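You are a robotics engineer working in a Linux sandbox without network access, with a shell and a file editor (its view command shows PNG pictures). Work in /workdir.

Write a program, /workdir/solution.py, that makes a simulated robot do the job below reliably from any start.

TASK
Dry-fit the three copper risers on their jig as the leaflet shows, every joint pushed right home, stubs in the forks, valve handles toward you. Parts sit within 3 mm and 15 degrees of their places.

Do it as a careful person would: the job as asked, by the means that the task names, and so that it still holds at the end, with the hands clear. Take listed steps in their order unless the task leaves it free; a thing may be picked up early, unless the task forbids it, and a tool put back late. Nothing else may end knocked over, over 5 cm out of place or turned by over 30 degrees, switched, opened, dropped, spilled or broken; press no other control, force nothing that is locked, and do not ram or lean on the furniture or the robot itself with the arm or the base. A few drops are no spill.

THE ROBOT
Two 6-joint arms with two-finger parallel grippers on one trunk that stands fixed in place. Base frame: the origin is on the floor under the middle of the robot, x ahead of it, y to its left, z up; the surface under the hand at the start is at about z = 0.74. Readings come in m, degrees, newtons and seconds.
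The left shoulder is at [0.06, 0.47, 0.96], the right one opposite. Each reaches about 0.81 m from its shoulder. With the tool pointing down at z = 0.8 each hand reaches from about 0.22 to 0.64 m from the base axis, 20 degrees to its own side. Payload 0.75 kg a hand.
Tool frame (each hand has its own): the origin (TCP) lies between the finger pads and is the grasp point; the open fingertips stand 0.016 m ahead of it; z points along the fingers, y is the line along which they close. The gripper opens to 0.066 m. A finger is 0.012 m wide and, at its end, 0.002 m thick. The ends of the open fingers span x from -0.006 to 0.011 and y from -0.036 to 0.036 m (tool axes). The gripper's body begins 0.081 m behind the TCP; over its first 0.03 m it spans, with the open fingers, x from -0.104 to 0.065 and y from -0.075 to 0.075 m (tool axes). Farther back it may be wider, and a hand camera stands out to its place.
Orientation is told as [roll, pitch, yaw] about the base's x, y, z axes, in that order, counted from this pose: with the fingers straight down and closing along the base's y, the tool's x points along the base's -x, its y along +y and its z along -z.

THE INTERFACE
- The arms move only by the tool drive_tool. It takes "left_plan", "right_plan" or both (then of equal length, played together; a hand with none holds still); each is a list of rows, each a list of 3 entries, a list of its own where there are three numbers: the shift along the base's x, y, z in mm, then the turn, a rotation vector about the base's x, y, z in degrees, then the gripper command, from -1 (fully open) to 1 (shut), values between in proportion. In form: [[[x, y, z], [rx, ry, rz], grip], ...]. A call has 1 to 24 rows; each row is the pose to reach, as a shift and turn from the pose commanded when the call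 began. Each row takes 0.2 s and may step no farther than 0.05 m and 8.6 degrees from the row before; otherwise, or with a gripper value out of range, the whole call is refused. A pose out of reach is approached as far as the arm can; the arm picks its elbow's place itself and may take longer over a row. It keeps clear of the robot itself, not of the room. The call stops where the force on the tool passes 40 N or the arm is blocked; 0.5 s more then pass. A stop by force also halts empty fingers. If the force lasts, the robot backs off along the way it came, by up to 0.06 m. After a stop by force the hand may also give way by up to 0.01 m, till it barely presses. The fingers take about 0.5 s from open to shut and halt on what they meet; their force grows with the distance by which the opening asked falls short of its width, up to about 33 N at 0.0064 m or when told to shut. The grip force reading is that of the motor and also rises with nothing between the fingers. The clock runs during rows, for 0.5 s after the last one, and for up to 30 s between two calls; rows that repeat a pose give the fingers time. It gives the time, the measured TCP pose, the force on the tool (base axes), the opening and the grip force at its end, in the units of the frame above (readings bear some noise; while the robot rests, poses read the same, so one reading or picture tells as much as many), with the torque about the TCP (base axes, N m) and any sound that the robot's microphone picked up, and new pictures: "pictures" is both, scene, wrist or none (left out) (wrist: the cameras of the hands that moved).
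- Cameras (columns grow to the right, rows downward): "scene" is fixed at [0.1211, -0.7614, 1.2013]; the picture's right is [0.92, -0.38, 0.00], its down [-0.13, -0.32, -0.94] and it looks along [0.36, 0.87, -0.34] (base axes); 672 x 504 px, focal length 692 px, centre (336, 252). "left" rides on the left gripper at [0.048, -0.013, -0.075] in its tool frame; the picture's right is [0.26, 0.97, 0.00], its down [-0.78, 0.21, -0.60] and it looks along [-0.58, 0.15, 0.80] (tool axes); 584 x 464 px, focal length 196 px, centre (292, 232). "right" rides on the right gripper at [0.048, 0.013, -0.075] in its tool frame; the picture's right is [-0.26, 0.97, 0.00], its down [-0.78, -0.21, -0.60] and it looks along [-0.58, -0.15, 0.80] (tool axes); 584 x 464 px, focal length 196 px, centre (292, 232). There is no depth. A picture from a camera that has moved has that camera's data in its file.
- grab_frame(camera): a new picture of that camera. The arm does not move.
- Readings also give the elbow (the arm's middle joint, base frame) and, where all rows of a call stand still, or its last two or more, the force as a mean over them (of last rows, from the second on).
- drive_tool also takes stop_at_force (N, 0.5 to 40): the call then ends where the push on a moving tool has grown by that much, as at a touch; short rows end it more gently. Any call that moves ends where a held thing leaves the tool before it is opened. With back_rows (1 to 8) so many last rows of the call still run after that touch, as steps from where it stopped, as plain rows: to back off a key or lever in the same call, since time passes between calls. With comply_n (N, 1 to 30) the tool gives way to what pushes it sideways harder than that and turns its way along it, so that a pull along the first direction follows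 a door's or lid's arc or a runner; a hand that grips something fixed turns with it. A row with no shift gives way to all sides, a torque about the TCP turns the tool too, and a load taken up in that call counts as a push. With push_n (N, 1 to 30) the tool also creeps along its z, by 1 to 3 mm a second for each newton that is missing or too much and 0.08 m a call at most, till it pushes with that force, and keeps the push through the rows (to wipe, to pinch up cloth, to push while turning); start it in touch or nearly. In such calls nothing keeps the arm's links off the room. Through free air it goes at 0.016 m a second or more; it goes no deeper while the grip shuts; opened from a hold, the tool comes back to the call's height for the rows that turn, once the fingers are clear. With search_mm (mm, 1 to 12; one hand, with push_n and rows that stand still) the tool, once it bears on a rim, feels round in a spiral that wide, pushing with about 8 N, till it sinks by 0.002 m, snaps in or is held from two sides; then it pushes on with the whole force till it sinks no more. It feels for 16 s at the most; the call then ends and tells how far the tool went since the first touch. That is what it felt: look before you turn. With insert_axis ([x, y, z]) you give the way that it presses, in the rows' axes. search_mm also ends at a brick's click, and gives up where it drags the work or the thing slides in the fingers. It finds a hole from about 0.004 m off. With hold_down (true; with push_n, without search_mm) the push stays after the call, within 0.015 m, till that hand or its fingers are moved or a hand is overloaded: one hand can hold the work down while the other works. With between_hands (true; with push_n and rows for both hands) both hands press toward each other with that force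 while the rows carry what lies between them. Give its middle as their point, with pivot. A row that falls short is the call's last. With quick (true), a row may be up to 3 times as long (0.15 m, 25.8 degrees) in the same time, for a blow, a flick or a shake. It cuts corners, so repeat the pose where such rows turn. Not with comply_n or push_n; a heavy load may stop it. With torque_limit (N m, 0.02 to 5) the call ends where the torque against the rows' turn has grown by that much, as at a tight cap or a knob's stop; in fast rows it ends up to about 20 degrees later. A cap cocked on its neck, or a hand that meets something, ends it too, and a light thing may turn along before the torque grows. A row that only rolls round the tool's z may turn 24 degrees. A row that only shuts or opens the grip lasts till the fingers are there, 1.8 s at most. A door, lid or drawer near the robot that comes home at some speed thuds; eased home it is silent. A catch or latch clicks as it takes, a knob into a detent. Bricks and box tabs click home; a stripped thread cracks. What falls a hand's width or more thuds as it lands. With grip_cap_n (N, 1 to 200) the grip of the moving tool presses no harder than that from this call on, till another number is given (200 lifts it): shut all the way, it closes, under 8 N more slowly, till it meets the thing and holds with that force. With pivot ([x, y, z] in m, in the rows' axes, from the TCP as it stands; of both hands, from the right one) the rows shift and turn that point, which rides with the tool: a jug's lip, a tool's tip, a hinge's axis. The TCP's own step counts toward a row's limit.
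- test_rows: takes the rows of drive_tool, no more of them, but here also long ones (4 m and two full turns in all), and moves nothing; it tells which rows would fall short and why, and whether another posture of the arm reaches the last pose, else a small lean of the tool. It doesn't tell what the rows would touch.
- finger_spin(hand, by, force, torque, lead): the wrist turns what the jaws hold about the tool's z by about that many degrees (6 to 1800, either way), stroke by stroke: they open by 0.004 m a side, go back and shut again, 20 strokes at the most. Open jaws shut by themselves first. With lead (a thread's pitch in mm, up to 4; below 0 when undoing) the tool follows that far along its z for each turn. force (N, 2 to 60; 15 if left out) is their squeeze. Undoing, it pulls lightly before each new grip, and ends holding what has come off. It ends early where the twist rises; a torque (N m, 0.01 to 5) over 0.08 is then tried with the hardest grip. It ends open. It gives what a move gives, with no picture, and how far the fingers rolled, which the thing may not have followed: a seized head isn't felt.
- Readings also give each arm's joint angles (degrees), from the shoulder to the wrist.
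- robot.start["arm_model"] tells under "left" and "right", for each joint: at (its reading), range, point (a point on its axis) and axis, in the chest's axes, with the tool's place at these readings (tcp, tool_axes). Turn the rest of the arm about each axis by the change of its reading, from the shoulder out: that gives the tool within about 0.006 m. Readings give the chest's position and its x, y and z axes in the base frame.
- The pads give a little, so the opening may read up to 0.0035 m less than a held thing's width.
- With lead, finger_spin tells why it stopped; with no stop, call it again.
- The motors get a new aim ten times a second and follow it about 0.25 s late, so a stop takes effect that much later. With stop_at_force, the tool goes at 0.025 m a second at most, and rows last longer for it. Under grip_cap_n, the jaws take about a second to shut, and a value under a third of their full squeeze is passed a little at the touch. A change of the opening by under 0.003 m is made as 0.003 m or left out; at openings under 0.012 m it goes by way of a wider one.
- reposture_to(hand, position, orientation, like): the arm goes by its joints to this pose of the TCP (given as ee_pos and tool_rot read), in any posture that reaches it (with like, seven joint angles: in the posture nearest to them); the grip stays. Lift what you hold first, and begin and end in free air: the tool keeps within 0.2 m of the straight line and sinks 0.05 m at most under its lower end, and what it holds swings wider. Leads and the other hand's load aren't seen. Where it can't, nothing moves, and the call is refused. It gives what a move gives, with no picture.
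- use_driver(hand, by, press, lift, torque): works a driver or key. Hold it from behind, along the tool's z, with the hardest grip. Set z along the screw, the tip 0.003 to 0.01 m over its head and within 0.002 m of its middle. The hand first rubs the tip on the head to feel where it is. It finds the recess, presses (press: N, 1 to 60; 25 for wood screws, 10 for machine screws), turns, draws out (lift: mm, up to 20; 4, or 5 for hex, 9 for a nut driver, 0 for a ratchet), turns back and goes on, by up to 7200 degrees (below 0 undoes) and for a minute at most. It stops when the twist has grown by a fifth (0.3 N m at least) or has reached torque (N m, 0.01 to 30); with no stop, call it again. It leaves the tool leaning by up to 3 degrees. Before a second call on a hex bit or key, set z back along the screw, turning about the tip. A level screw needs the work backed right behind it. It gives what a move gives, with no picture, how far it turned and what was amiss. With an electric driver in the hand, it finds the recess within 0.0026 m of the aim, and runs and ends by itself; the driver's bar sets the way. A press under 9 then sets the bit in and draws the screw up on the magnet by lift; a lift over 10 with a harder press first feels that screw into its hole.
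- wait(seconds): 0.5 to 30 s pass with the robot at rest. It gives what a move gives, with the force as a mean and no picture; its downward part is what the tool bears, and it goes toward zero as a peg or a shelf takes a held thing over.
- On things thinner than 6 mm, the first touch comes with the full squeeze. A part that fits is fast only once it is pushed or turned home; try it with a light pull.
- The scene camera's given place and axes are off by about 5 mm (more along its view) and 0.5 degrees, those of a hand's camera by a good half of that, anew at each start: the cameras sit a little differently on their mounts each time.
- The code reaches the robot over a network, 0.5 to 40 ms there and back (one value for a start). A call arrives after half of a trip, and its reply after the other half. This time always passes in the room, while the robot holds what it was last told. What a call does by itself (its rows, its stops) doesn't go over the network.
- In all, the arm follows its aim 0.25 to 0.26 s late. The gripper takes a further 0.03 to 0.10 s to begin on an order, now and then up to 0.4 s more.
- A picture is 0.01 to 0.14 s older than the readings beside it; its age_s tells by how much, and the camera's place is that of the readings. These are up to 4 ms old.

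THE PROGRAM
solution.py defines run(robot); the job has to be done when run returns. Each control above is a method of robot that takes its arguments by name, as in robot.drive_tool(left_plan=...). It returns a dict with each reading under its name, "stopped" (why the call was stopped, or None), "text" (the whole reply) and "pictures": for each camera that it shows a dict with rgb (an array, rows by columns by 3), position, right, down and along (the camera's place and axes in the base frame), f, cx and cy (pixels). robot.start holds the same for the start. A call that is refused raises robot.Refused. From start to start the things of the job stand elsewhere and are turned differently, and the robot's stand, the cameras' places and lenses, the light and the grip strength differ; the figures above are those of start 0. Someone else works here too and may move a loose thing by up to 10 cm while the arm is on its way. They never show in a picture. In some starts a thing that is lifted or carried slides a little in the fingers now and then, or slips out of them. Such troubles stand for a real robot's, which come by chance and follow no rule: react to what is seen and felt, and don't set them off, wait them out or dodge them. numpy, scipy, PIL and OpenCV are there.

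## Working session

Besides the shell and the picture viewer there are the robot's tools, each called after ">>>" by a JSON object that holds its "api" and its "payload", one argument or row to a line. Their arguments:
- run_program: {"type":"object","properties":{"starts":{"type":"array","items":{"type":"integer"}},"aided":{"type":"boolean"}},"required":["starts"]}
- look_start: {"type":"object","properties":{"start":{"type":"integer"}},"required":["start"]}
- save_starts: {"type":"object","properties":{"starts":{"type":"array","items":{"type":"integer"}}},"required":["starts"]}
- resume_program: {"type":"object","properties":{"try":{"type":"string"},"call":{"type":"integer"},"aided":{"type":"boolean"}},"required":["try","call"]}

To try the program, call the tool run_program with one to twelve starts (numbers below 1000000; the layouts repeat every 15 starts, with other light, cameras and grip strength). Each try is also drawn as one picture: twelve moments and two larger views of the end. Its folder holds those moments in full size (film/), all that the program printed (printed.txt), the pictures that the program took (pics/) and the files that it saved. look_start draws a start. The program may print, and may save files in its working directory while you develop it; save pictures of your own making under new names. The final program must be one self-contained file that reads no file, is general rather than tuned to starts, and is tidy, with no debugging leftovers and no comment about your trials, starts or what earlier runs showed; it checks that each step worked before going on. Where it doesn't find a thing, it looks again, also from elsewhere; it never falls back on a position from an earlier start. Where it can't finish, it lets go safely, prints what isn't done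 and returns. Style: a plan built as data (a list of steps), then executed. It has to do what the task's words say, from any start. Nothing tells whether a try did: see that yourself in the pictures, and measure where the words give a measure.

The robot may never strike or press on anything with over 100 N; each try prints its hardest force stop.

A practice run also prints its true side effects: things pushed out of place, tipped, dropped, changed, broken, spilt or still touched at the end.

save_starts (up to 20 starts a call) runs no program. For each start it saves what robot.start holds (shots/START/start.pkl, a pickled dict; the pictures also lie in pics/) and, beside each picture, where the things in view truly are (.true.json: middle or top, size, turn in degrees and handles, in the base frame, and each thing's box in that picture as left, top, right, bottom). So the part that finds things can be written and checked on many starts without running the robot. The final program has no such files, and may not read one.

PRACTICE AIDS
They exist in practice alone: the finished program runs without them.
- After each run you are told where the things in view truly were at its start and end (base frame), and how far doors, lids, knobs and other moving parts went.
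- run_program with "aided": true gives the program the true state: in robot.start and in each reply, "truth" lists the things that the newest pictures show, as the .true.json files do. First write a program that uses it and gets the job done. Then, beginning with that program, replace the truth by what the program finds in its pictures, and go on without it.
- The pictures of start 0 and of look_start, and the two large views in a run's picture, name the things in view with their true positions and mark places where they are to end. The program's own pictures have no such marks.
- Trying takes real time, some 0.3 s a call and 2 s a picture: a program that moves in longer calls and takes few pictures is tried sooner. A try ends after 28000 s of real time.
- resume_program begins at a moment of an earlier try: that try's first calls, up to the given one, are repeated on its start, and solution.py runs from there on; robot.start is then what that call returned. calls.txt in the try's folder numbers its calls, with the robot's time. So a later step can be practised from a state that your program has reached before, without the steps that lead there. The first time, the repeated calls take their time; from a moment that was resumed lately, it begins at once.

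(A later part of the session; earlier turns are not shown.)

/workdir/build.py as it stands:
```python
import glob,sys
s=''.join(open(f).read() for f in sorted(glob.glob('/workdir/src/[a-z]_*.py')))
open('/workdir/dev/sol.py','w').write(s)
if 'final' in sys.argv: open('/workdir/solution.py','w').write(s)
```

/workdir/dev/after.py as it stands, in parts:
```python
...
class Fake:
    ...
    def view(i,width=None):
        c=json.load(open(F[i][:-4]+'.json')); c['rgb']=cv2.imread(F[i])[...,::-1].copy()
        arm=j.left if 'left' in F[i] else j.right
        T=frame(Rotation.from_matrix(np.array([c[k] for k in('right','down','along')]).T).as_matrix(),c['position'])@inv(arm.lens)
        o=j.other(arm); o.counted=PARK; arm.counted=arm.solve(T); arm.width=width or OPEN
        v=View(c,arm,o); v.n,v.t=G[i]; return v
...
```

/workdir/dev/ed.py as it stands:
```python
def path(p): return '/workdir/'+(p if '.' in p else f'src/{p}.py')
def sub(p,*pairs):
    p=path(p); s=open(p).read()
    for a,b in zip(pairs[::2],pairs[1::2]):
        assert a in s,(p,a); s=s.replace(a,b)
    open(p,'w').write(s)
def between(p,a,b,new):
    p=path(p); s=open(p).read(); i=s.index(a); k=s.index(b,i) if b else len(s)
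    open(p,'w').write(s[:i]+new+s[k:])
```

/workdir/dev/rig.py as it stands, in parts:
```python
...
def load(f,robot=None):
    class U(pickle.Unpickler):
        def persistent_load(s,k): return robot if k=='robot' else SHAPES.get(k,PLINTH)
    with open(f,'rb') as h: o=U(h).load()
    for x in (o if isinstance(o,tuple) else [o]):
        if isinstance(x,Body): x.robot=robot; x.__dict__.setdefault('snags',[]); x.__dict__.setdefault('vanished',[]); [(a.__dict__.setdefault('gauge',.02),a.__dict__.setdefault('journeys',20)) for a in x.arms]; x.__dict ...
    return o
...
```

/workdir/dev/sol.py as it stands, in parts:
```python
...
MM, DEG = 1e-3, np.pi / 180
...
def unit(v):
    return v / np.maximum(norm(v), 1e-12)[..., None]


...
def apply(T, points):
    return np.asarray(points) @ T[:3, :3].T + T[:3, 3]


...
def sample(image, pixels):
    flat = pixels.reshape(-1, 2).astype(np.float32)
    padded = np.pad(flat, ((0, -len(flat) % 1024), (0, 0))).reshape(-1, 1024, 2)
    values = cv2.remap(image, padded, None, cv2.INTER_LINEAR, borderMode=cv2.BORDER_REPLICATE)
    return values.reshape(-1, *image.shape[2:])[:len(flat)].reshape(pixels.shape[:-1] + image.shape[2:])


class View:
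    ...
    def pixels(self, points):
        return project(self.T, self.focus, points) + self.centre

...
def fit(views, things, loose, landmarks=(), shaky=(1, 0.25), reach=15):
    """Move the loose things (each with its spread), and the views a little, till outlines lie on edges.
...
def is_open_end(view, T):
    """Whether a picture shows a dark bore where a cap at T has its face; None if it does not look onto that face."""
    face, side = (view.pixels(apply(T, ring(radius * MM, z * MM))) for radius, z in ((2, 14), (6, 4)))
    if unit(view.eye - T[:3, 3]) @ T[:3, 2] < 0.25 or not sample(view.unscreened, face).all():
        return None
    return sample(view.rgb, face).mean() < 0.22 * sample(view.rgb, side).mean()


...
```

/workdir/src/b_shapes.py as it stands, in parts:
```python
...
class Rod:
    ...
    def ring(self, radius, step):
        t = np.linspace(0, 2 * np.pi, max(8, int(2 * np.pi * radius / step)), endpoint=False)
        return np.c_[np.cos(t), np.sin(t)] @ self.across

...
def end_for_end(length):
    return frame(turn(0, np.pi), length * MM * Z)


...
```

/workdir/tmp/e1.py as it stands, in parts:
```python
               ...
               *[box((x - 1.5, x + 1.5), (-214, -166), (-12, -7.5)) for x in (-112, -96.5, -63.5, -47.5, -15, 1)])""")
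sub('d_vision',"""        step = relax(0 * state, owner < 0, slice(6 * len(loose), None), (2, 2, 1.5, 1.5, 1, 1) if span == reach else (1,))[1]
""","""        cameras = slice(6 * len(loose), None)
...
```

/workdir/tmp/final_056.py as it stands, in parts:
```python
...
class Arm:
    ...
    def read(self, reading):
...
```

```bash
cd /workdir; python3 - <<'E'
import pickle
L=pickle.load(open('runs/059_start5/log.pkl','rb'))
print(type(L),len(L))
for e in L[-6:]:
    print(type(e), [ (k, str(v)[:60]) for k,v in e.items() if 'width' in k or k in('call','name','stopped')] if isinstance(e,dict) else [str(x)[:300] for x in e])
E
cat dev/trial.py | head -90 | cut -c1-220
```

```text
<class 'list'> 77
<class 'tuple'> ['grab_frame', "{'camera': 'left'}", "{'stopped': None, 'text': 'taken', 'taken': '', 'truth': [{'name': 'medium cut tube', 'centre': [0.508, 0.222, 0.778], 'size': [0.016, 0.016, 0.065], 'yaw': 90.0, 'tilt': 0, 'foot_top_z': [0.746, 0.811]}, {'name': 'medium cut tube', 'centre': [0.556, 0.268, 0.778], 'size': [0.016, 0.016, 0.065], 'ya"]
<class 'tuple'> ['drive_tool', "{'left_plan': [[[0.9819100832256233, 4.243957695859023, -6.456388196319551], [0.933022532013881, 0.36035722483263927, -0.0077511229759316316], np.float64(0.006060606060606211)], [[1.3805582215433154, 6.072940567625431, -9.18374162009905], [1.3286000531249862, 0.5158312338918857, -0.01083672341849068", '{\'stopped\': None, \'text\': "clock: 185.9\\nleft_ee_pos: [0.3871, 0.0252, 0.7802]\\nleft_tool_rot: [1.3, -45.7, 15.9]\\nleft_wrist_force: [1.0, -4.2, -2.2]\\nleft_torque: [0.05, -0.05, 0.08]\\nleft_width: 0.033\\nleft_grasp_force: 0.0\\nleft_joint angles: [68.6, 53.6, 0.0, 70.9, -52.4, 64.2, 112.9]\\nleft_elb']
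<class 'tuple'> ['drive_tool', "{'left_plan': [[[0.0, 0.0, 0.0], [0.0, 0.0, 0.0], 1.0], [[0.0, 0.0, 0.0], [0.0, 0.0, 0.0], 1.0]]}", '{\'stopped\': None, \'text\': "clock: 187.1\\nleft_ee_pos: [0.3866, 0.0247, 0.7802]\\nleft_tool_rot: [1.5, -45.6, 15.4]\\nleft_wrist_force: [1.8, -3.7, -2.0]\\nleft_mean force: [1.4, -3.95, -1.97]\\nleft_torque: [0.02, -0.05, 0.07]\\nleft_width: 0.0\\nleft_grasp_force: 26.1\\nleft_joint angles: [68.7, 53.6, 0.0']
<class 'tuple'> ['drive_tool', "{'left_plan': [[[-0.15655492530297632, -0.08791651809916118, -0.23512098859057584], [-0.01965431792966888, 0.03955375831459671, -0.018238814827349834], 1.0], [[-0.31321769837117097, -0.17576937978754786, -0.4701259432576821], [-0.039319626154266214, 0.07909869555894189, -0.036453202017617245], 1.0],", '{\'stopped\': None, \'text\': "clock: 188.2\\nleft_ee_pos: [0.3866, 0.0247, 0.7802]\\nleft_tool_rot: [1.5, -45.6, 15.4]\\nleft_wrist_force: [1.0, -2.4, -1.8]\\nleft_torque: [-0.02, -0.07, 0.04]\\nleft_width: 0.0\\nleft_grasp_force: 24.9\\nleft_joint angles: [68.7, 53.6, 0.0, 70.9, -52.3, 64.1, 112.5]\\nleft_elb']
<class 'tuple'> ['drive_tool', "{'left_plan': [[[0.0, 0.0, 0.0], [0.0, 0.0, 0.0], np.float64(0.006060606060606211)], [[0.0, 0.0, 0.0], [0.0, 0.0, 0.0], np.float64(0.006060606060606211)]]}", '{\'stopped\': None, \'text\': "clock: 189.4\\nleft_ee_pos: [0.3863, 0.0249, 0.7802]\\nleft_tool_rot: [1.5, -45.5, 15.4]\\nleft_wrist_force: [1.4, -3.1, -0.7]\\nleft_mean force: [1.0, -2.8, -1.48]\\nleft_torque: [0.09, -0.04, -0.01]\\nleft_width: 0.033\\nleft_grasp_force: 0.1\\nleft_joint angles: [68.7, 53.6, 0.']
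<class 'tuple'> ['drive_tool', "{'left_plan': [[[-1.4258421037643965, -1.1192150242144636, 3.668194944401293], [-0.10099929856162386, -0.02666609897852334, -0.2639383404981085], np.float64(0.006060606060606211)], [[-2.4279241155558684, -1.881939031761079, 6.22216570914369], [-0.17142752464259786, -0.045155017387686076, -0.44802604", '{\'stopped\': None, \'text\': "clock: 192.1\\nleft_ee_pos: [0.3565, 0.0169, 0.8052]\\nleft_tool_rot: [1.7, -45.5, 15.1]\\nleft_wrist_force: [-0.6, -1.0, -0.9]\\nleft_torque: [-0.03, -0.06, 0.05]\\nleft_width: 0.033\\nleft_grasp_force: 0.0\\nleft_joint angles: [72.1, 50.1, 0.0, 72.5, -50.5, 67.6, 112.5]\\nleft_e']
from rig import *
import glob,copy,resource
TN={'medium cut':'medium tube','long cut':'long tube','short cut':'short tube','tee':'tee','elbow':'elbow','end cap':'cap','red-':'red valve','blue-':'blue valve','arrester':'arrester'}
def kind_of(t): return next((v for k,v in TN.items() if k in t['name']),t['name'])
def fact(t): c=np.array(t['centre'])*1e3; return f"{kind_of(t)[:4]}({c[0]:.0f},{c[1]:.0f},{c[2]:.0f} t{t['tilt']} y{t['yaw']:.0f})"
def facts(j,riser):
    if riser=='bench': return ' '.join(fact(t) for t in j.robot.seen if 'red-' in t['name'] or t['centre'][2]>.8 and 'long' in t['name'])
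    p=j.places[riser,'flange'][:3,3]
    return ' '.join(fact(t) for t in sorted(j.robot.seen,key=lambda t:t['centre'][2]) if abs(t['centre'][1]-p[1])<.025 and abs(t['centre'][0]-p[0]+.05)<.09 and t['centre'][2]>.785)
def near(j,p):
    T=[t for t in j.robot.seen if kind_of(t)==p.name]
    return fact(min(T,key=lambda t:norm(np.array(t['centre'])-p.middle))) if T else ''
def off(j,key):
    p=j.mounted[key]; P=j.places[key]; d=(p.middle-apply(P,p.shape.middle))/MM; w=twist_between(P,p.T)[3:]/DEG
    return f"{key[1][:4]}[{d[0]:.1f} {d[1]:.1f} {d[2]:.1f}|{w[0]:.0f} {w[1]:.0f} {w[2]:.0f}]"
def wrap(name,before=None,after=None):
    f=getattr(Job,name)
    def g(j,*a,**k):
        if before: before(j,*a,**k)
        r=f(j,*a,**k)
        if after: after(j,r,*a,**k)
        return r
    setattr(Job,name,g)
LAST={}
_fit=sol.fit
def fit(views,things,loose,*a,**k):
    who=sys._getframe(1).f_code.co_name
    if who in('measure','sights','fault') and len(loose)+(who=='sights')>1:
        s=LAST['spy']; V=[copy.copy(v) for v in views]
        for v in V: v.rgb=cv2.imencode('.png',v.rgb,[cv2.IMWRITE_PNG_COMPRESSION,1])[1]; v.arm=None
        os.makedirs('fits',exist_ok=True); os.path.exists(f'fits/{s.n:04d}_{who}.pkl') or dump((V,things,loose,a,k,s.seen),f'fits/{s.n:04d}_{who}.pkl')
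    r=_fit(views,things,loose,*a,**k); LAST.update(views=views,things=list(things)+[t for t in loose if t not in things],shares={**LAST['shares'],**r} if who=='measure' and len(loose)==1 else r); return r
sol.fit=fit
def snap(j,tag,P,size=150):
    V=LAST['views']; sheet([crop(v,LAST['things'],P,size,3) for v in V[:4]],min(len(V),4),f'{j.robot.n:04d}_{tag}.jpg')
def sh(): return ' '.join(f'{x:.2f}' for x in LAST['shares'].values())
def m_after(j,seat,arm,step,pose,doubt):
    part=arm.held; b=(apply(arm.bias,part.T[:3,3])-part.T[:3,3])/MM
    x=None if seat is None else (inv(frame(swing(Z,seat[:3,2]),seat[:3,3]))@part.T)
    G=part.shape.grasps.tool[arm.grasp]; s=twist_between(inv(G),arm.grip)
    j.robot.say('  meas',None if x is None else f'{(x[:3,3]/MM).round(1)} tilt {angle_between(x[:3,2],Z)/DEG:.0f}',sh(),'bias',b.round(1),'slip',(s[:3]/MM).round(1),(s[3:]/DEG).round(),off(j,(step.riser,step.base)),facts
    T=part.T; part.T=inv(arm.bias)@T; snap(j,'m',pose[:3,3]); part.T=T
wrap('measure',after=m_after)
wrap('advance',after=lambda j,r,arm,seat,out,force,radii=():j.robot.say(f'     push to {out/MM:.1f} {force}N -> {r/MM:.1f} aside {apart(arm.held.T,seat)[1]/MM:.1f}',j.robot.last[arm.name+'_wrist_force']))
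wrap('hover',after=lambda j,r,arm,seat,out,lift=0:j.robot.say('     hover',(np.array(apart(arm.held.T,shift(lift*Z)@seat))/MM).round(1)))
wrap('lay',after=lambda j,r,arm,step,place,out=0:j.robot.say('     lay',((arm.held.T-place)[:3,3]/MM).round(1)))
wrap('take',before=lambda j,part,m:j.robot.say('take',told(j,part,m)),after=lambda j,r,part,m:j.robot.say('  width',m.arm.width))
def s_before(j,arm,part): LAST['was']=part.T
def s_after(j,r,arm,part):
    d=twist_between(LAST['was'],part.T); j.robot.say('  sight',r,sh(),(d[:3]/MM).round(1),(d[3:]/DEG).round(),(part.middle/MM).round(1),near(j,part)); snap(j,'s',part.middle,200)
wrap('sights',s_before,s_after)
wrap('set_down',after=lambda j,r,arm,v:j.robot.say('  set down'))
wrap('recover',before=lambda j,t:j.robot.say('RECOVER',t,t and [f.name for f in traceback.extract_tb(t.__traceback__) if f.name!='g']),after=lambda j,r,t:checkpoint(j,f'recovered, missing {j.missing()}'))
def w_after(j,r,arm,step,visit,spent=()):
    w=j.other(arm).camera()[:3,3]-visit.pose[:3,3]; w0=apply(visit.tool,EYE)-visit.pose[:3,3]
    j.robot.say(f'  watch d{norm(w)/MM:.0f} axis{angle_between(w,visit.pose[:3,2])/DEG:.0f} own{angle_between(w,w0)/DEG:.0f}')
wrap('watch',after=w_after)
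def g_after(j,r,step,views):
    p,b=j.mounted[step.key],j.mounted[step.below]
    j.robot.say('  fault',r,sh(),off(j,step.below),off(j,step.key),f'rel {apart(p.T,b.T@outlet(step.base,step.part))[0]/MM:.1f}',facts(j,step.riser)); snap(j,'g',p.middle,220)
wrap('fault',after=g_after)
def checkpoint(j,tag): dump(j,f'cp{j.robot.n:04d}.pkl'); j.robot.say('==',tag,f'clock {j.robot.last["clock"]:.0f} cpu {time.process_time():.0f} mem {resource.getrusage(0).ru_maxrss//1000}')
for a in ('mount','refit','review','nudge'): wrap(a,after=lambda j,r,step,a=a:checkpoint(j,f'{a} {step.riser} {step.part} -> {[t[0] for t in r]}'))
wrap("fingering",after=lambda j,r,*a:j.robot.say("finger",r and (r[0].name,tool(r[1]))))
wrap('survey',after=lambda j,r:checkpoint(j,f'survey jig {j.jig.T[:3,3]/MM} missing {j.missing()}'))
wrap('search',after=lambda j,r,*a,**k:j.robot.say('search done, missing',j.missing(),[f'{p.name[:4]}{(p.middle/MM).round().astype(int).tolist()}' for p in j.loose]))
def finish(j,agenda):
    undone=j.work(agenda); j.leave(); undone=[' '.join(map(str,t)) for t in undone]; j.robot.say('UNDONE',undone); print('undone',len(undone),undone[:3])
def rest_of(j): return [t for t in AGENDA[3:] if t[0]!='mount' or t[1].key not in j.mounted]
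def trial(robot,body,cp=None):
    s=LAST['spy']=Spy(robot)
    if cp: j=load(cp,s); s.n=int(cp[-8:-4]); j.__dict__.setdefault('confirmed',[]); j.__dict__.setdefault('snags',[]); j.errand=None
    else: j=Job(s)
    try: body(j)
    except Exception: s.say(traceback.format_exc()); checkpoint(j,'crash')
    finally: s.close()
```

```bash
cd /workdir; grep -l "is_open_end\|ratio" tmp/*.py | xargs ls -lt | head -5; ls -t tmp/*.py | head -8; cat $(ls -t tmp/*.py | xargs grep -l "sights.pkl\|_sights" | head -1) | cut -c1-240; ls runs/*/fits/*_sights.pkl | wc -l; sed -n '/^def cap/,/^def /p' src/b_shapes.py
```

```text
-rw-r--r-- 1 agent agent 1481 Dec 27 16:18 tmp/c1.py
tmp/g9.py
tmp/drop2.py
tmp/g8.py
tmp/f1.py
tmp/c1.py
tmp/drop.py
tmp/a3.py
tmp/a2.py
import sys,glob; sys.path.insert(0,'/workdir/dev')
from rig import *
def ratio(view,T):
    face, side = (view.pixels(apply(T, ring(radius * MM, z * MM))) for radius, z in ((2, 14), (6, 4)))
    mat=view.rgb[(view.tones[...,1]<-.15)&(view.unscreened>0)].mean()
    return sample(view.rgb, face).mean()/sample(view.rgb, side).mean(),sample(view.rgb, face).mean()/mat,sample(view.unscreened, face).all()
R=[]
for f in sorted(glob.glob('/workdir/runs/0[45]*/fits/*_sights.pkl')):
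    if f[14:17]<'046': continue
    try: V,things,loose,a,k,seen=load(f)
    except Exception: continue
    p=list(loose)[-1]
    if p.name!='cap': continue
    for v in V: v.rgb=cv2.imdecode(v.rgb,1)
    s=fit(V,things,loose,*a,**k)[p]; v=V[0]; d=unit(v.eye-p.middle)@p.T[:3,2]; T=p.T if d>0 else p.T@end_for_end(14.5)
    r=ratio(v,T); R.append((f[14:25],s,d,*r))
for r in sorted(R,key=lambda r:r[3])[:14]: print(r[0],np.round(r[1:],2))
print(len(R),np.percentile([r[2] for r in R],(0,10,50,90)))
from after import *
j,view,I,G=rebuild('058_start0')
for P,yaw in (((.4275,-.2923,.7477),68),((.4975,-.2855,.7477),-122)):
  for n in (95,97,99,101,106,119,121,123,126,130):
    v=view(I[n],.028); k=KINDS['cap']; p=Thing('cap',k,frame(turn(2,yaw*DEG),P)@frame(LYING)@shift(-k.middle))
    if not v.frames(p.middle) or n<110 and yaw<0: continue
    s=fit([v],[],{p:on_bench(p,3)})[p]; d=unit(v.eye-p.middle)@p.T[:3,2]; T=p.T if d>0 else p.T@end_for_end(14.5)
    print(yaw,n,np.round((s,d,*ratio(v,T)),2))
933
def cap():
    return Kind([upright(0, 12.9, SLEEVE), upright(12.9, 14.5, 14.6, "b")],
                on_axis((8, 11), SLEEVE) + on_axis([4], SLEEVE, 2.5) + by_ends(14.5), [STANDING, LYING, FLAT @ FLAT])


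def valve():
```

```bash
cd /workdir; cat > tmp/c2.py <<'E'
import sys,glob; sys.path.insert(0,'/workdir/dev')
from rig import *
def ratio(view,T):
    g=view.rgb.astype(np.float32)
    at=lambda r,z: sample(g,view.pixels(apply(T,ring(r*MM,z*MM))))
    face=at(2,14); side=at(6,4)
    rim=np.median(np.max([at(r,14.2).mean(-1) for r in np.arange(5.5,9.1,.5)],0))
    return face.mean()/side.mean(),face.mean()/rim,face[:,1].mean()/at(6,4)[:,1].mean(),face[:,1].mean()/max(face[:,0].mean(),1),face.mean(),side.mean(),rim
R=[]
fs=[f for f in sorted(glob.glob('/workdir/runs/0[45]*/fits/*_sights.pkl')) if f[14:17]>='044']
for f in fs:
    try: V,things,loose,a,k,seen=load(f)
    except Exception: continue
    p=list(loose)[-1]
    if p.name!='cap': continue
    for v in V: v.rgb=cv2.imdecode(v.rgb,1)
    s=fit(V,things,loose,*a,**k)[p]; v=V[0]; d=unit(v.eye-p.middle)@p.T[:3,2]; T=p.T if d>0 else p.T@end_for_end(14.5)
    if s<.35: continue
    R.append((f[14:25]+f[-16:-11],s,d,p.T[2,2],*ratio(v,T)))
np.set_printoptions(suppress=True,linewidth=200)
print('share slant up | face/side face/rim Gface/Gside G/R face side rim')
for r in R:
    if r[0].startswith('059') or r[3]<.9: print(r[0],np.round(r[1:],2))
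C=np.array([r[1:] for r in R if r[3]>.9 and not r[0].startswith('059')])
print(len(C)); print(np.percentile(C,(0,5,50,95,100),axis=0).round(2))
E
time OMP_NUM_THREADS=1 python3 tmp/c2.py 2>&1 | tail -40
```

```text
share slant up | face/side face/rim Gface/Gside G/R face side rim
052_start79/0163 [  0.61   0.1    0.     1.14   1.31   1.17   0.87 178.5  156.98 136.3 ]
052_start79/0177 [  0.57   0.08  -0.     1.15   1.6    1.17   0.79 155.46 135.24  97.14]
058_start0//0106 [ 0.75 -0.86  0.    0.6   0.69  0.7   0.95 49.52 82.76 71.8 ]
058_start0//0130 [ 0.77 -0.87  0.    0.59  0.68  0.7   0.94 51.22 86.58 75.21]
059_start4//0072 [  0.71   0.33   1.     2.8    0.84   2.24   0.84 100.73  35.91 120.04]
059_start4//0087 [  0.55  -0.35   0.     0.12   0.41   0.09   0.36  13.94 117.91  33.86]
059_start4//0108 [ 0.61  0.75  1.    0.17  0.06  0.02  0.03  5.48 32.43 88.02]
059_start4//0171 [  0.6   -0.79  -1.     0.44   0.06   0.25   0.26  12.9   29.1  207.1 ]
059_start4//0177 [ 0.73  0.34  1.    0.08  0.03  0.    0.03  2.32 30.25 91.69]
69
[[  0.53   0.32   1.     0.62   0.27   0.6    0.54  32.64  31.82  87.93]
 [  0.58   0.33   1.     0.75   0.34   0.66   0.59  48.17  36.47 100.67]
 [  0.71   0.38   1.     1.94   0.76   1.66   0.74 102.13  52.27 135.1 ]
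 [  0.76   0.93   1.     3.31   0.99   2.71   0.83 172.7   97.75 189.55]
 [  0.78   0.99   1.     4.43   1.08   3.58   1.   253.52 197.84 252.99]]
real	0m3.778s
user	0m2.562s
sys	0m0.341s
```

```bash
cd /workdir; cat > tmp/c3.py <<'E'
import sys,glob; sys.path.insert(0,'/workdir/dev')
from rig import *
def ratio(view,T):
    g=view.rgb.astype(np.float32)
    at=lambda r,z: sample(g,view.pixels(apply(T,ring(r*MM,z*MM)))).mean(-1)
    face=at(2,14).mean(); side=at(6,4).mean()
    rim=np.median(np.max([at(r,14) for r in (6,7,8,9)],0))
    return face/side,face/max(rim,side),face,side,rim
R=[]
for f in sorted(glob.glob('/workdir/runs/0[45]*/fits/*_fault.pkl')+glob.glob('/workdir/runs/0[45]*/fits/*_sights.pkl')):
    if f[14:17]<'044': continue
    try: V,things,loose,a,k,seen=load(f)
    except Exception: continue
    p=list(loose)[-1]
    if p.name!='cap': continue
    for v in V: v.rgb=cv2.imdecode(v.rgb,1)
    s=fit(V,things,loose,*a,**k)[p]
    for v in V:
        d=unit(v.eye-p.middle)@p.T[:3,2]; T=p.T if d>0 or 'fault' in f else p.T@end_for_end(14.5)
        if is_open_end(v,T) is not None: R.append((f[14:25]+f[-16:-4],s,d,*ratio(v,T)))
np.set_printoptions(suppress=True,linewidth=200)
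print(len(R))
for r in sorted(R,key=lambda r:r[4])[:22]: print(r[0],np.round(r[1:],2))
E
time OMP_NUM_THREADS=1 python3 tmp/c3.py 2>&1 | tail -40
```

```text
275
048_start69s/0796_fault [  0.35   0.63   0.01   0.01   1.76 163.11  97.96]
059_start4//0177_sights [ 0.73  0.34  0.08  0.03  2.32 30.25 78.36]
059_start4//0171_sights [  0.6   -0.79   0.44   0.07  12.9   29.09 187.07]
059_start4//0108_sights [ 0.61  0.75  0.17  0.07  5.48 32.43 77.77]
059_start4//0087_sights [  0.54  -0.35   0.12   0.12  13.92 117.41  32.57]
044_start37s/0601_fault [  0.65   0.61   0.49   0.18  41.1   83.6  222.37]
048_start70s/0583_fault [  0.56   0.83   0.39   0.2   34.08  86.76 170.49]
048_start64s/0930_fault [  0.61   0.61   0.49   0.21  34.99  71.19 167.67]
048_start70s/0591_fault [  0.6    0.63   0.52   0.25  49.6   95.99 201.53]
045_start47s/0632_fault [  0.58   0.55   0.25   0.25  25.71 101.84 100.38]
050_start84s/0702_fault [  0.57   0.57   0.57   0.26  59.21 104.67 232.17]
050_start84s/1171_fault [  0.49   0.63   0.49   0.26  45.65  92.28 174.56]
048_start70s/0553_fault [  0.64   0.64   0.37   0.26  37.57 102.73 142.85]
044_start37s/0495_fault [ 0.57  0.66  0.27  0.27 26.56 97.65 60.81]
045_start46s/0845_fault [  0.53   0.56   0.27   0.27  29.07 105.88  92.29]
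044_start41s/1103_fault [  0.64   0.6    0.65   0.29  38.6   59.78 134.98]
044_start27/0469_sights [  0.73   0.35   0.77   0.3   32.64  42.37 109.18]
058_start0//0085_sights [  0.72   0.92   0.66   0.3   52.13  78.88 174.31]
048_start70s/0545_fault [  0.6    0.52   0.32   0.31  35.52 111.74 115.36]
044_start41s/0713_fault [  0.62   0.63   0.32   0.32  33.02 102.23  70.56]
048_start63/0474_sights [  0.7    0.34   1.19   0.33  53.94  45.33 165.43]
045_start47s/1135_fault [  0.53   0.56   0.33   0.33  37.26 111.93  92.96]
real	0m23.971s
user	0m21.995s
sys	0m0.815s
```

```bash
cd /workdir; python3 - <<'E'
import sys; sys.path.insert(0,'dev')
from ed import *
sub('d_vision','''    face, side = (view.pixels(apply(T, ring(radius * MM, z * MM))) for radius, z in ((2, 14), (6, 4)))
    if unit(view.eye - T[:3, 3]) @ T[:3, 2] < 0.25 or not sample(view.unscreened, face).all():
        return None
    return sample(view.rgb, face).mean() < 0.22 * sample(view.rgb, side).mean()
''','''    rings = [view.pixels(apply(T, ring(radius * MM, z * MM))) for radius, z in ((2, 14), (6, 4), (7, 14), (8, 14))]
    if unit(view.eye - T[:3, 3]) @ T[:3, 2] < 0.25 or not sample(view.unscreened, rings[0]).all():
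        return None
    face, side, *rim = (sample(view.rgb, pixels).mean(-1) for pixels in rings)
    return face.mean() < max(0.2 * side.mean(), 0.12 * np.median(np.maximum(*rim)))
''')
E
python3 build.py final; sed -i 's/if is_open_end(v,T) is not None: R.append((f\[14:25\]+f\[-16:-4\],s,d,\*ratio(v,T)))/if is_open_end(v,T) is not None: R.append((f[14:25]+f[-16:-4],s,d,*ratio(v,T),is_open_end(v,T)))/; s/\[:22\]/[:9]/' tmp/c3.py; echo 'print(sum(r[-1] for r in R))' >> tmp/c3.py; OMP_NUM_THREADS=1 python3 tmp/c3.py | tail -12; awk 'length>125' solution.py | wc -l; python3 -m pyflakes solution.py; python3 -c "import ast;ast.parse(open('solution.py').read())"; wc -l solution.py; cp solution.py tmp/final_060.py; rm -rf tmp/src_060; cp -r src tmp/src_060; diff tmp/final_056.py solution.py
```

```text
275
048_start69s/0796_fault [  0.35   0.63   0.01   0.01   1.76 163.11  97.96   1.  ]
059_start4//0177_sights [ 0.73  0.34  0.08  0.03  2.32 30.25 78.36  1.  ]
059_start4//0171_sights [  0.6   -0.79   0.44   0.07  12.9   29.09 187.07   1.  ]
059_start4//0108_sights [ 0.61  0.75  0.17  0.07  5.48 32.43 77.77  1.  ]
059_start4//0087_sights [  0.54  -0.35   0.12   0.12  13.92 117.41  32.57   1.  ]
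044_start37s/0601_fault [  0.65   0.61   0.49   0.18  41.1   83.6  222.37   0.  ]
048_start70s/0583_fault [  0.56   0.83   0.39   0.2   34.08  86.76 170.49   0.  ]
048_start64s/0930_fault [  0.61   0.61   0.49   0.21  34.99  71.19 167.67   0.  ]
048_start70s/0591_fault [  0.6    0.63   0.52   0.25  49.6   95.99 201.53   0.  ]
5
0
2382 solution.py
47c47
<         super().__init__(f"a {part.name} {why}")
---
>         super().__init__(f"the {part.name} {why}")
123a124,127
> def ring(radius, z=0):
>     return turn(2, np.arange(6) * np.pi / 3)[:, :, 0] * radius + z * Z
> 
> 
496a501,505
> def cap():
>     return Kind([upright(0, 12.9, SLEEVE), upright(12.9, 14.5, 14.6, "b")],
>                 on_axis((8, 11), SLEEVE) + on_axis([4], SLEEVE, 2.5) + by_ends(14.5), [STANDING, LYING, FLAT @ FLAT])
> 
> 
506c515
<                 [STANDING, FLAT, FLAT.T], None, False)
---
>                 [STANDING, FLAT @ turn(2, 12 * DEG), FLAT.T @ turn(2, -12 * DEG)], None, False)
528,530c537
<     "short tube": tube(45, [STANDING, LYING]), "tee": tee(), "elbow": elbow(),
<     "cap": Kind([upright(0, 12.9, SLEEVE), upright(12.9, 14.5, 14.6, "b")], on_axis((8, 11), SLEEVE) + by_ends(14.5),
<                 [STANDING, LYING]),
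---
>     "short tube": tube(45, [STANDING, LYING]), "tee": tee(), "elbow": elbow(), "cap": cap(),
986a994,1010
> def is_open_end(view, T):
>     """Whether a picture shows a dark bore where a cap at T has its face; None if it does not look onto that face."""
>     rings = [view.pixels(apply(T, ring(radius * MM, z * MM))) for radius, z in ((2, 14), (6, 4), (7, 14), (8, 14))]
>     if unit(view.eye - T[:3, 3]) @ T[:3, 2] < 0.25 or not sample(view.unscreened, rings[0]).all():
>         return None
>     face, side, *rim = (sample(view.rgb, pixels).mean(-1) for pixels in rings)
>     return face.mean() < max(0.2 * side.mean(), 0.12 * np.median(np.maximum(*rim)))
> 
> 
> def face_cap(view, cap):
>     """Turn a cap end for end if a picture that looks well onto one of its ends shows it to be the other."""
>     flipped, slant = cap.T @ end_for_end(TOPS["cap"]), unit(view.eye - cap.middle) @ cap.T[:3, 2]
>     near, far = (cap.T, flipped) if slant > 0 else (flipped, cap.T)
>     if abs(slant) > 0.55 and (is_open := is_open_end(view, near)) is not None:
>         cap.T = far if is_open else near
> 
> 
1382c1406
<     return min((merit + sum(station.table(arm)[0].min(1) for station in stations)).min() for arm in arms)
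---
>     return min((merit + sum(station.table(arm)[0].min(1, initial=np.inf) for station in stations)).min() for arm in arms)
1488,1491d1511
< def ring(radius, z=0):
<     return turn(2, np.arange(6) * np.pi / 3)[:, :, 0] * radius + z * Z
< 
< 
1661c1681,1682
<         rests = kind.rests[:{"tee": 2, "elbow": 1}.get(part.name, 2 if abs(part.T[2, 2]) < 0.9 else 1)]
---
>         stands = (part.T @ kind.likenesses)[:, 2, 2].max() > 0.9
>         rests = kind.rests[:{"tee": 2, "elbow": 1}.get(part.name, 1 if stands else 3)]
1669,1672c1690,1695
<         """The best move that sets a part down where it can be taken for its step, or failing that, anywhere."""
<         kind, built = part.shape, self.built_before(step)
<         source, stages, target = self.source(part), self.stages(part, built, shunned), self.target(part, step, built)
<         onward, best = [(target, kind.joining)] + ([] if limit < np.inf else [(None, 0)]), None
---
>         """The best move that sets a part down where it can be taken for its step.
> 
>         Failing that, where it can be put back in its usual rest, or else anywhere.
>         """
>         kind, built, best = part.shape, self.built_before(step), None
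>         source, stages = self.source(part), self.stages(part, built, shunned)
1675,1677c1698,1704
<         for goal, merit in onward:
<             bounds = [bound(self.arms, [source, stage], kind.carrying)
<                       + (bound(self.arms, [stage, goal], merit) if goal else 0) for stage in stages]
---
>         usual = [stage.poses for stage in stages if is_level(stage.poses[0]) == is_level(kind.rests[0])]
>         onward = [(0, [self.target(part, step, built)], kind.joining),
>                   (20, [self.station(part, np.reshape(usual, (-1, 4, 4)), source.way, built)], kind.carrying),
>                   (40, [], kind.carrying)]
>         for extra, goal, merit in onward[:1 if limit < np.inf else 3]:
>             bounds = [bound(self.arms, [source, stage], kind.carrying) + bound(self.arms, [stage, *goal], merit)
>                       for stage in stages]
1680c1707
<                     second = choose_grasp(self.arms, [stages[i], goal], merit, limit) if goal else Move(20, None, None, None)
---
>                     second = choose_grasp(self.arms, [stages[i], *goal], merit, limit)
1683,1684c1710,1711
<                         best = first._replace(cost=first.cost + second.cost)
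<                         limit = best.cost
---
>                         limit = first.cost + second.cost
>                         best = first._replace(cost=limit + extra)
1768c1795,1806
<         return share > 0.35 and view.mat_share(part) < 0.3
---
>         there = share > 0.35 and view.mat_share(part) < 0.3
>         if there and part.name == "cap":
>             face_cap(view, part)
>         return there
> 
>     def inspect(self, cap):
>         """Look onto an end of a cap that may have tumbled, since its outline does not tell which end is open."""
>         arm = self.left if cap.middle[1] > 0 else self.right
>         self.park(self.other(arm))
>         self.go(arm, *viewpoints(arm, cap.middle + ring(9 * MM), self.things(), opaque(self.things(cap)),
>                                  lambda way: 40 * (np.abs(way @ cap.T[:3, 2]) - 0.75) ** 2, (0.11, 0.25)))
>         self.sights(arm, cap)
1821c1859
<             raise Trouble(f"a {part.name} is turned otherwise than the map had it")
---
>             raise Trouble(f"the {part.name} is turned otherwise than the map had it")
1906a1945,1946
> # With its elbow straighter than this, an arm is too unsteady to make a joint.
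> STRETCHED = 27 * DEG
1929,1935d1968
< def shows_bore(view, T):
<     """Whether a picture shows a stub's dark bore where a cap at T has its face."""
<     face, side = (view.pixels(apply(T, ring(radius * MM, z * MM))) for radius, z in ((2, 14), (6, 4)))
<     return (unit(view.eye - T[:3, 3]) @ T[:3, 2] > 0.25 and sample(view.unscreened, face).all()
<             and sample(view.rgb, face).mean() < 0.22 * sample(view.rgb, side).mean())
< 
< 
2076a2110,2111
>                 if state == "outside" and not arm.solve(seat @ shift(mouth * Z) @ inv(arm.grip))[2] > STRETCHED:
>                     break
2118c2153
<         if step.part == "cap" and any(shows_bore(view, part.T) for view in views):
---
>         if step.part == "cap" and any(is_open_end(view, part.T) for view in views):
2187c2222
< TRIES = {"survey": 3, "tow": 8, "make_room": 15, "mount": 8, "review": 8, "refit": 3, "nudge": 3}
---
> TRIES = {"survey": 3, "tow": 8, "make_room": 15, "mount": 14, "review": 8, "refit": 3, "nudge": 3}
2291a2327
>         known = self.things(*(arm.held for arm in self.arms))
2297a2334,2336
>         for cap in (part for part in self.loose if part.name == "cap" and part not in known):
>             with suppress(Trouble):
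>                 self.inspect(cap)
python3.13: No module named pyflakes
```

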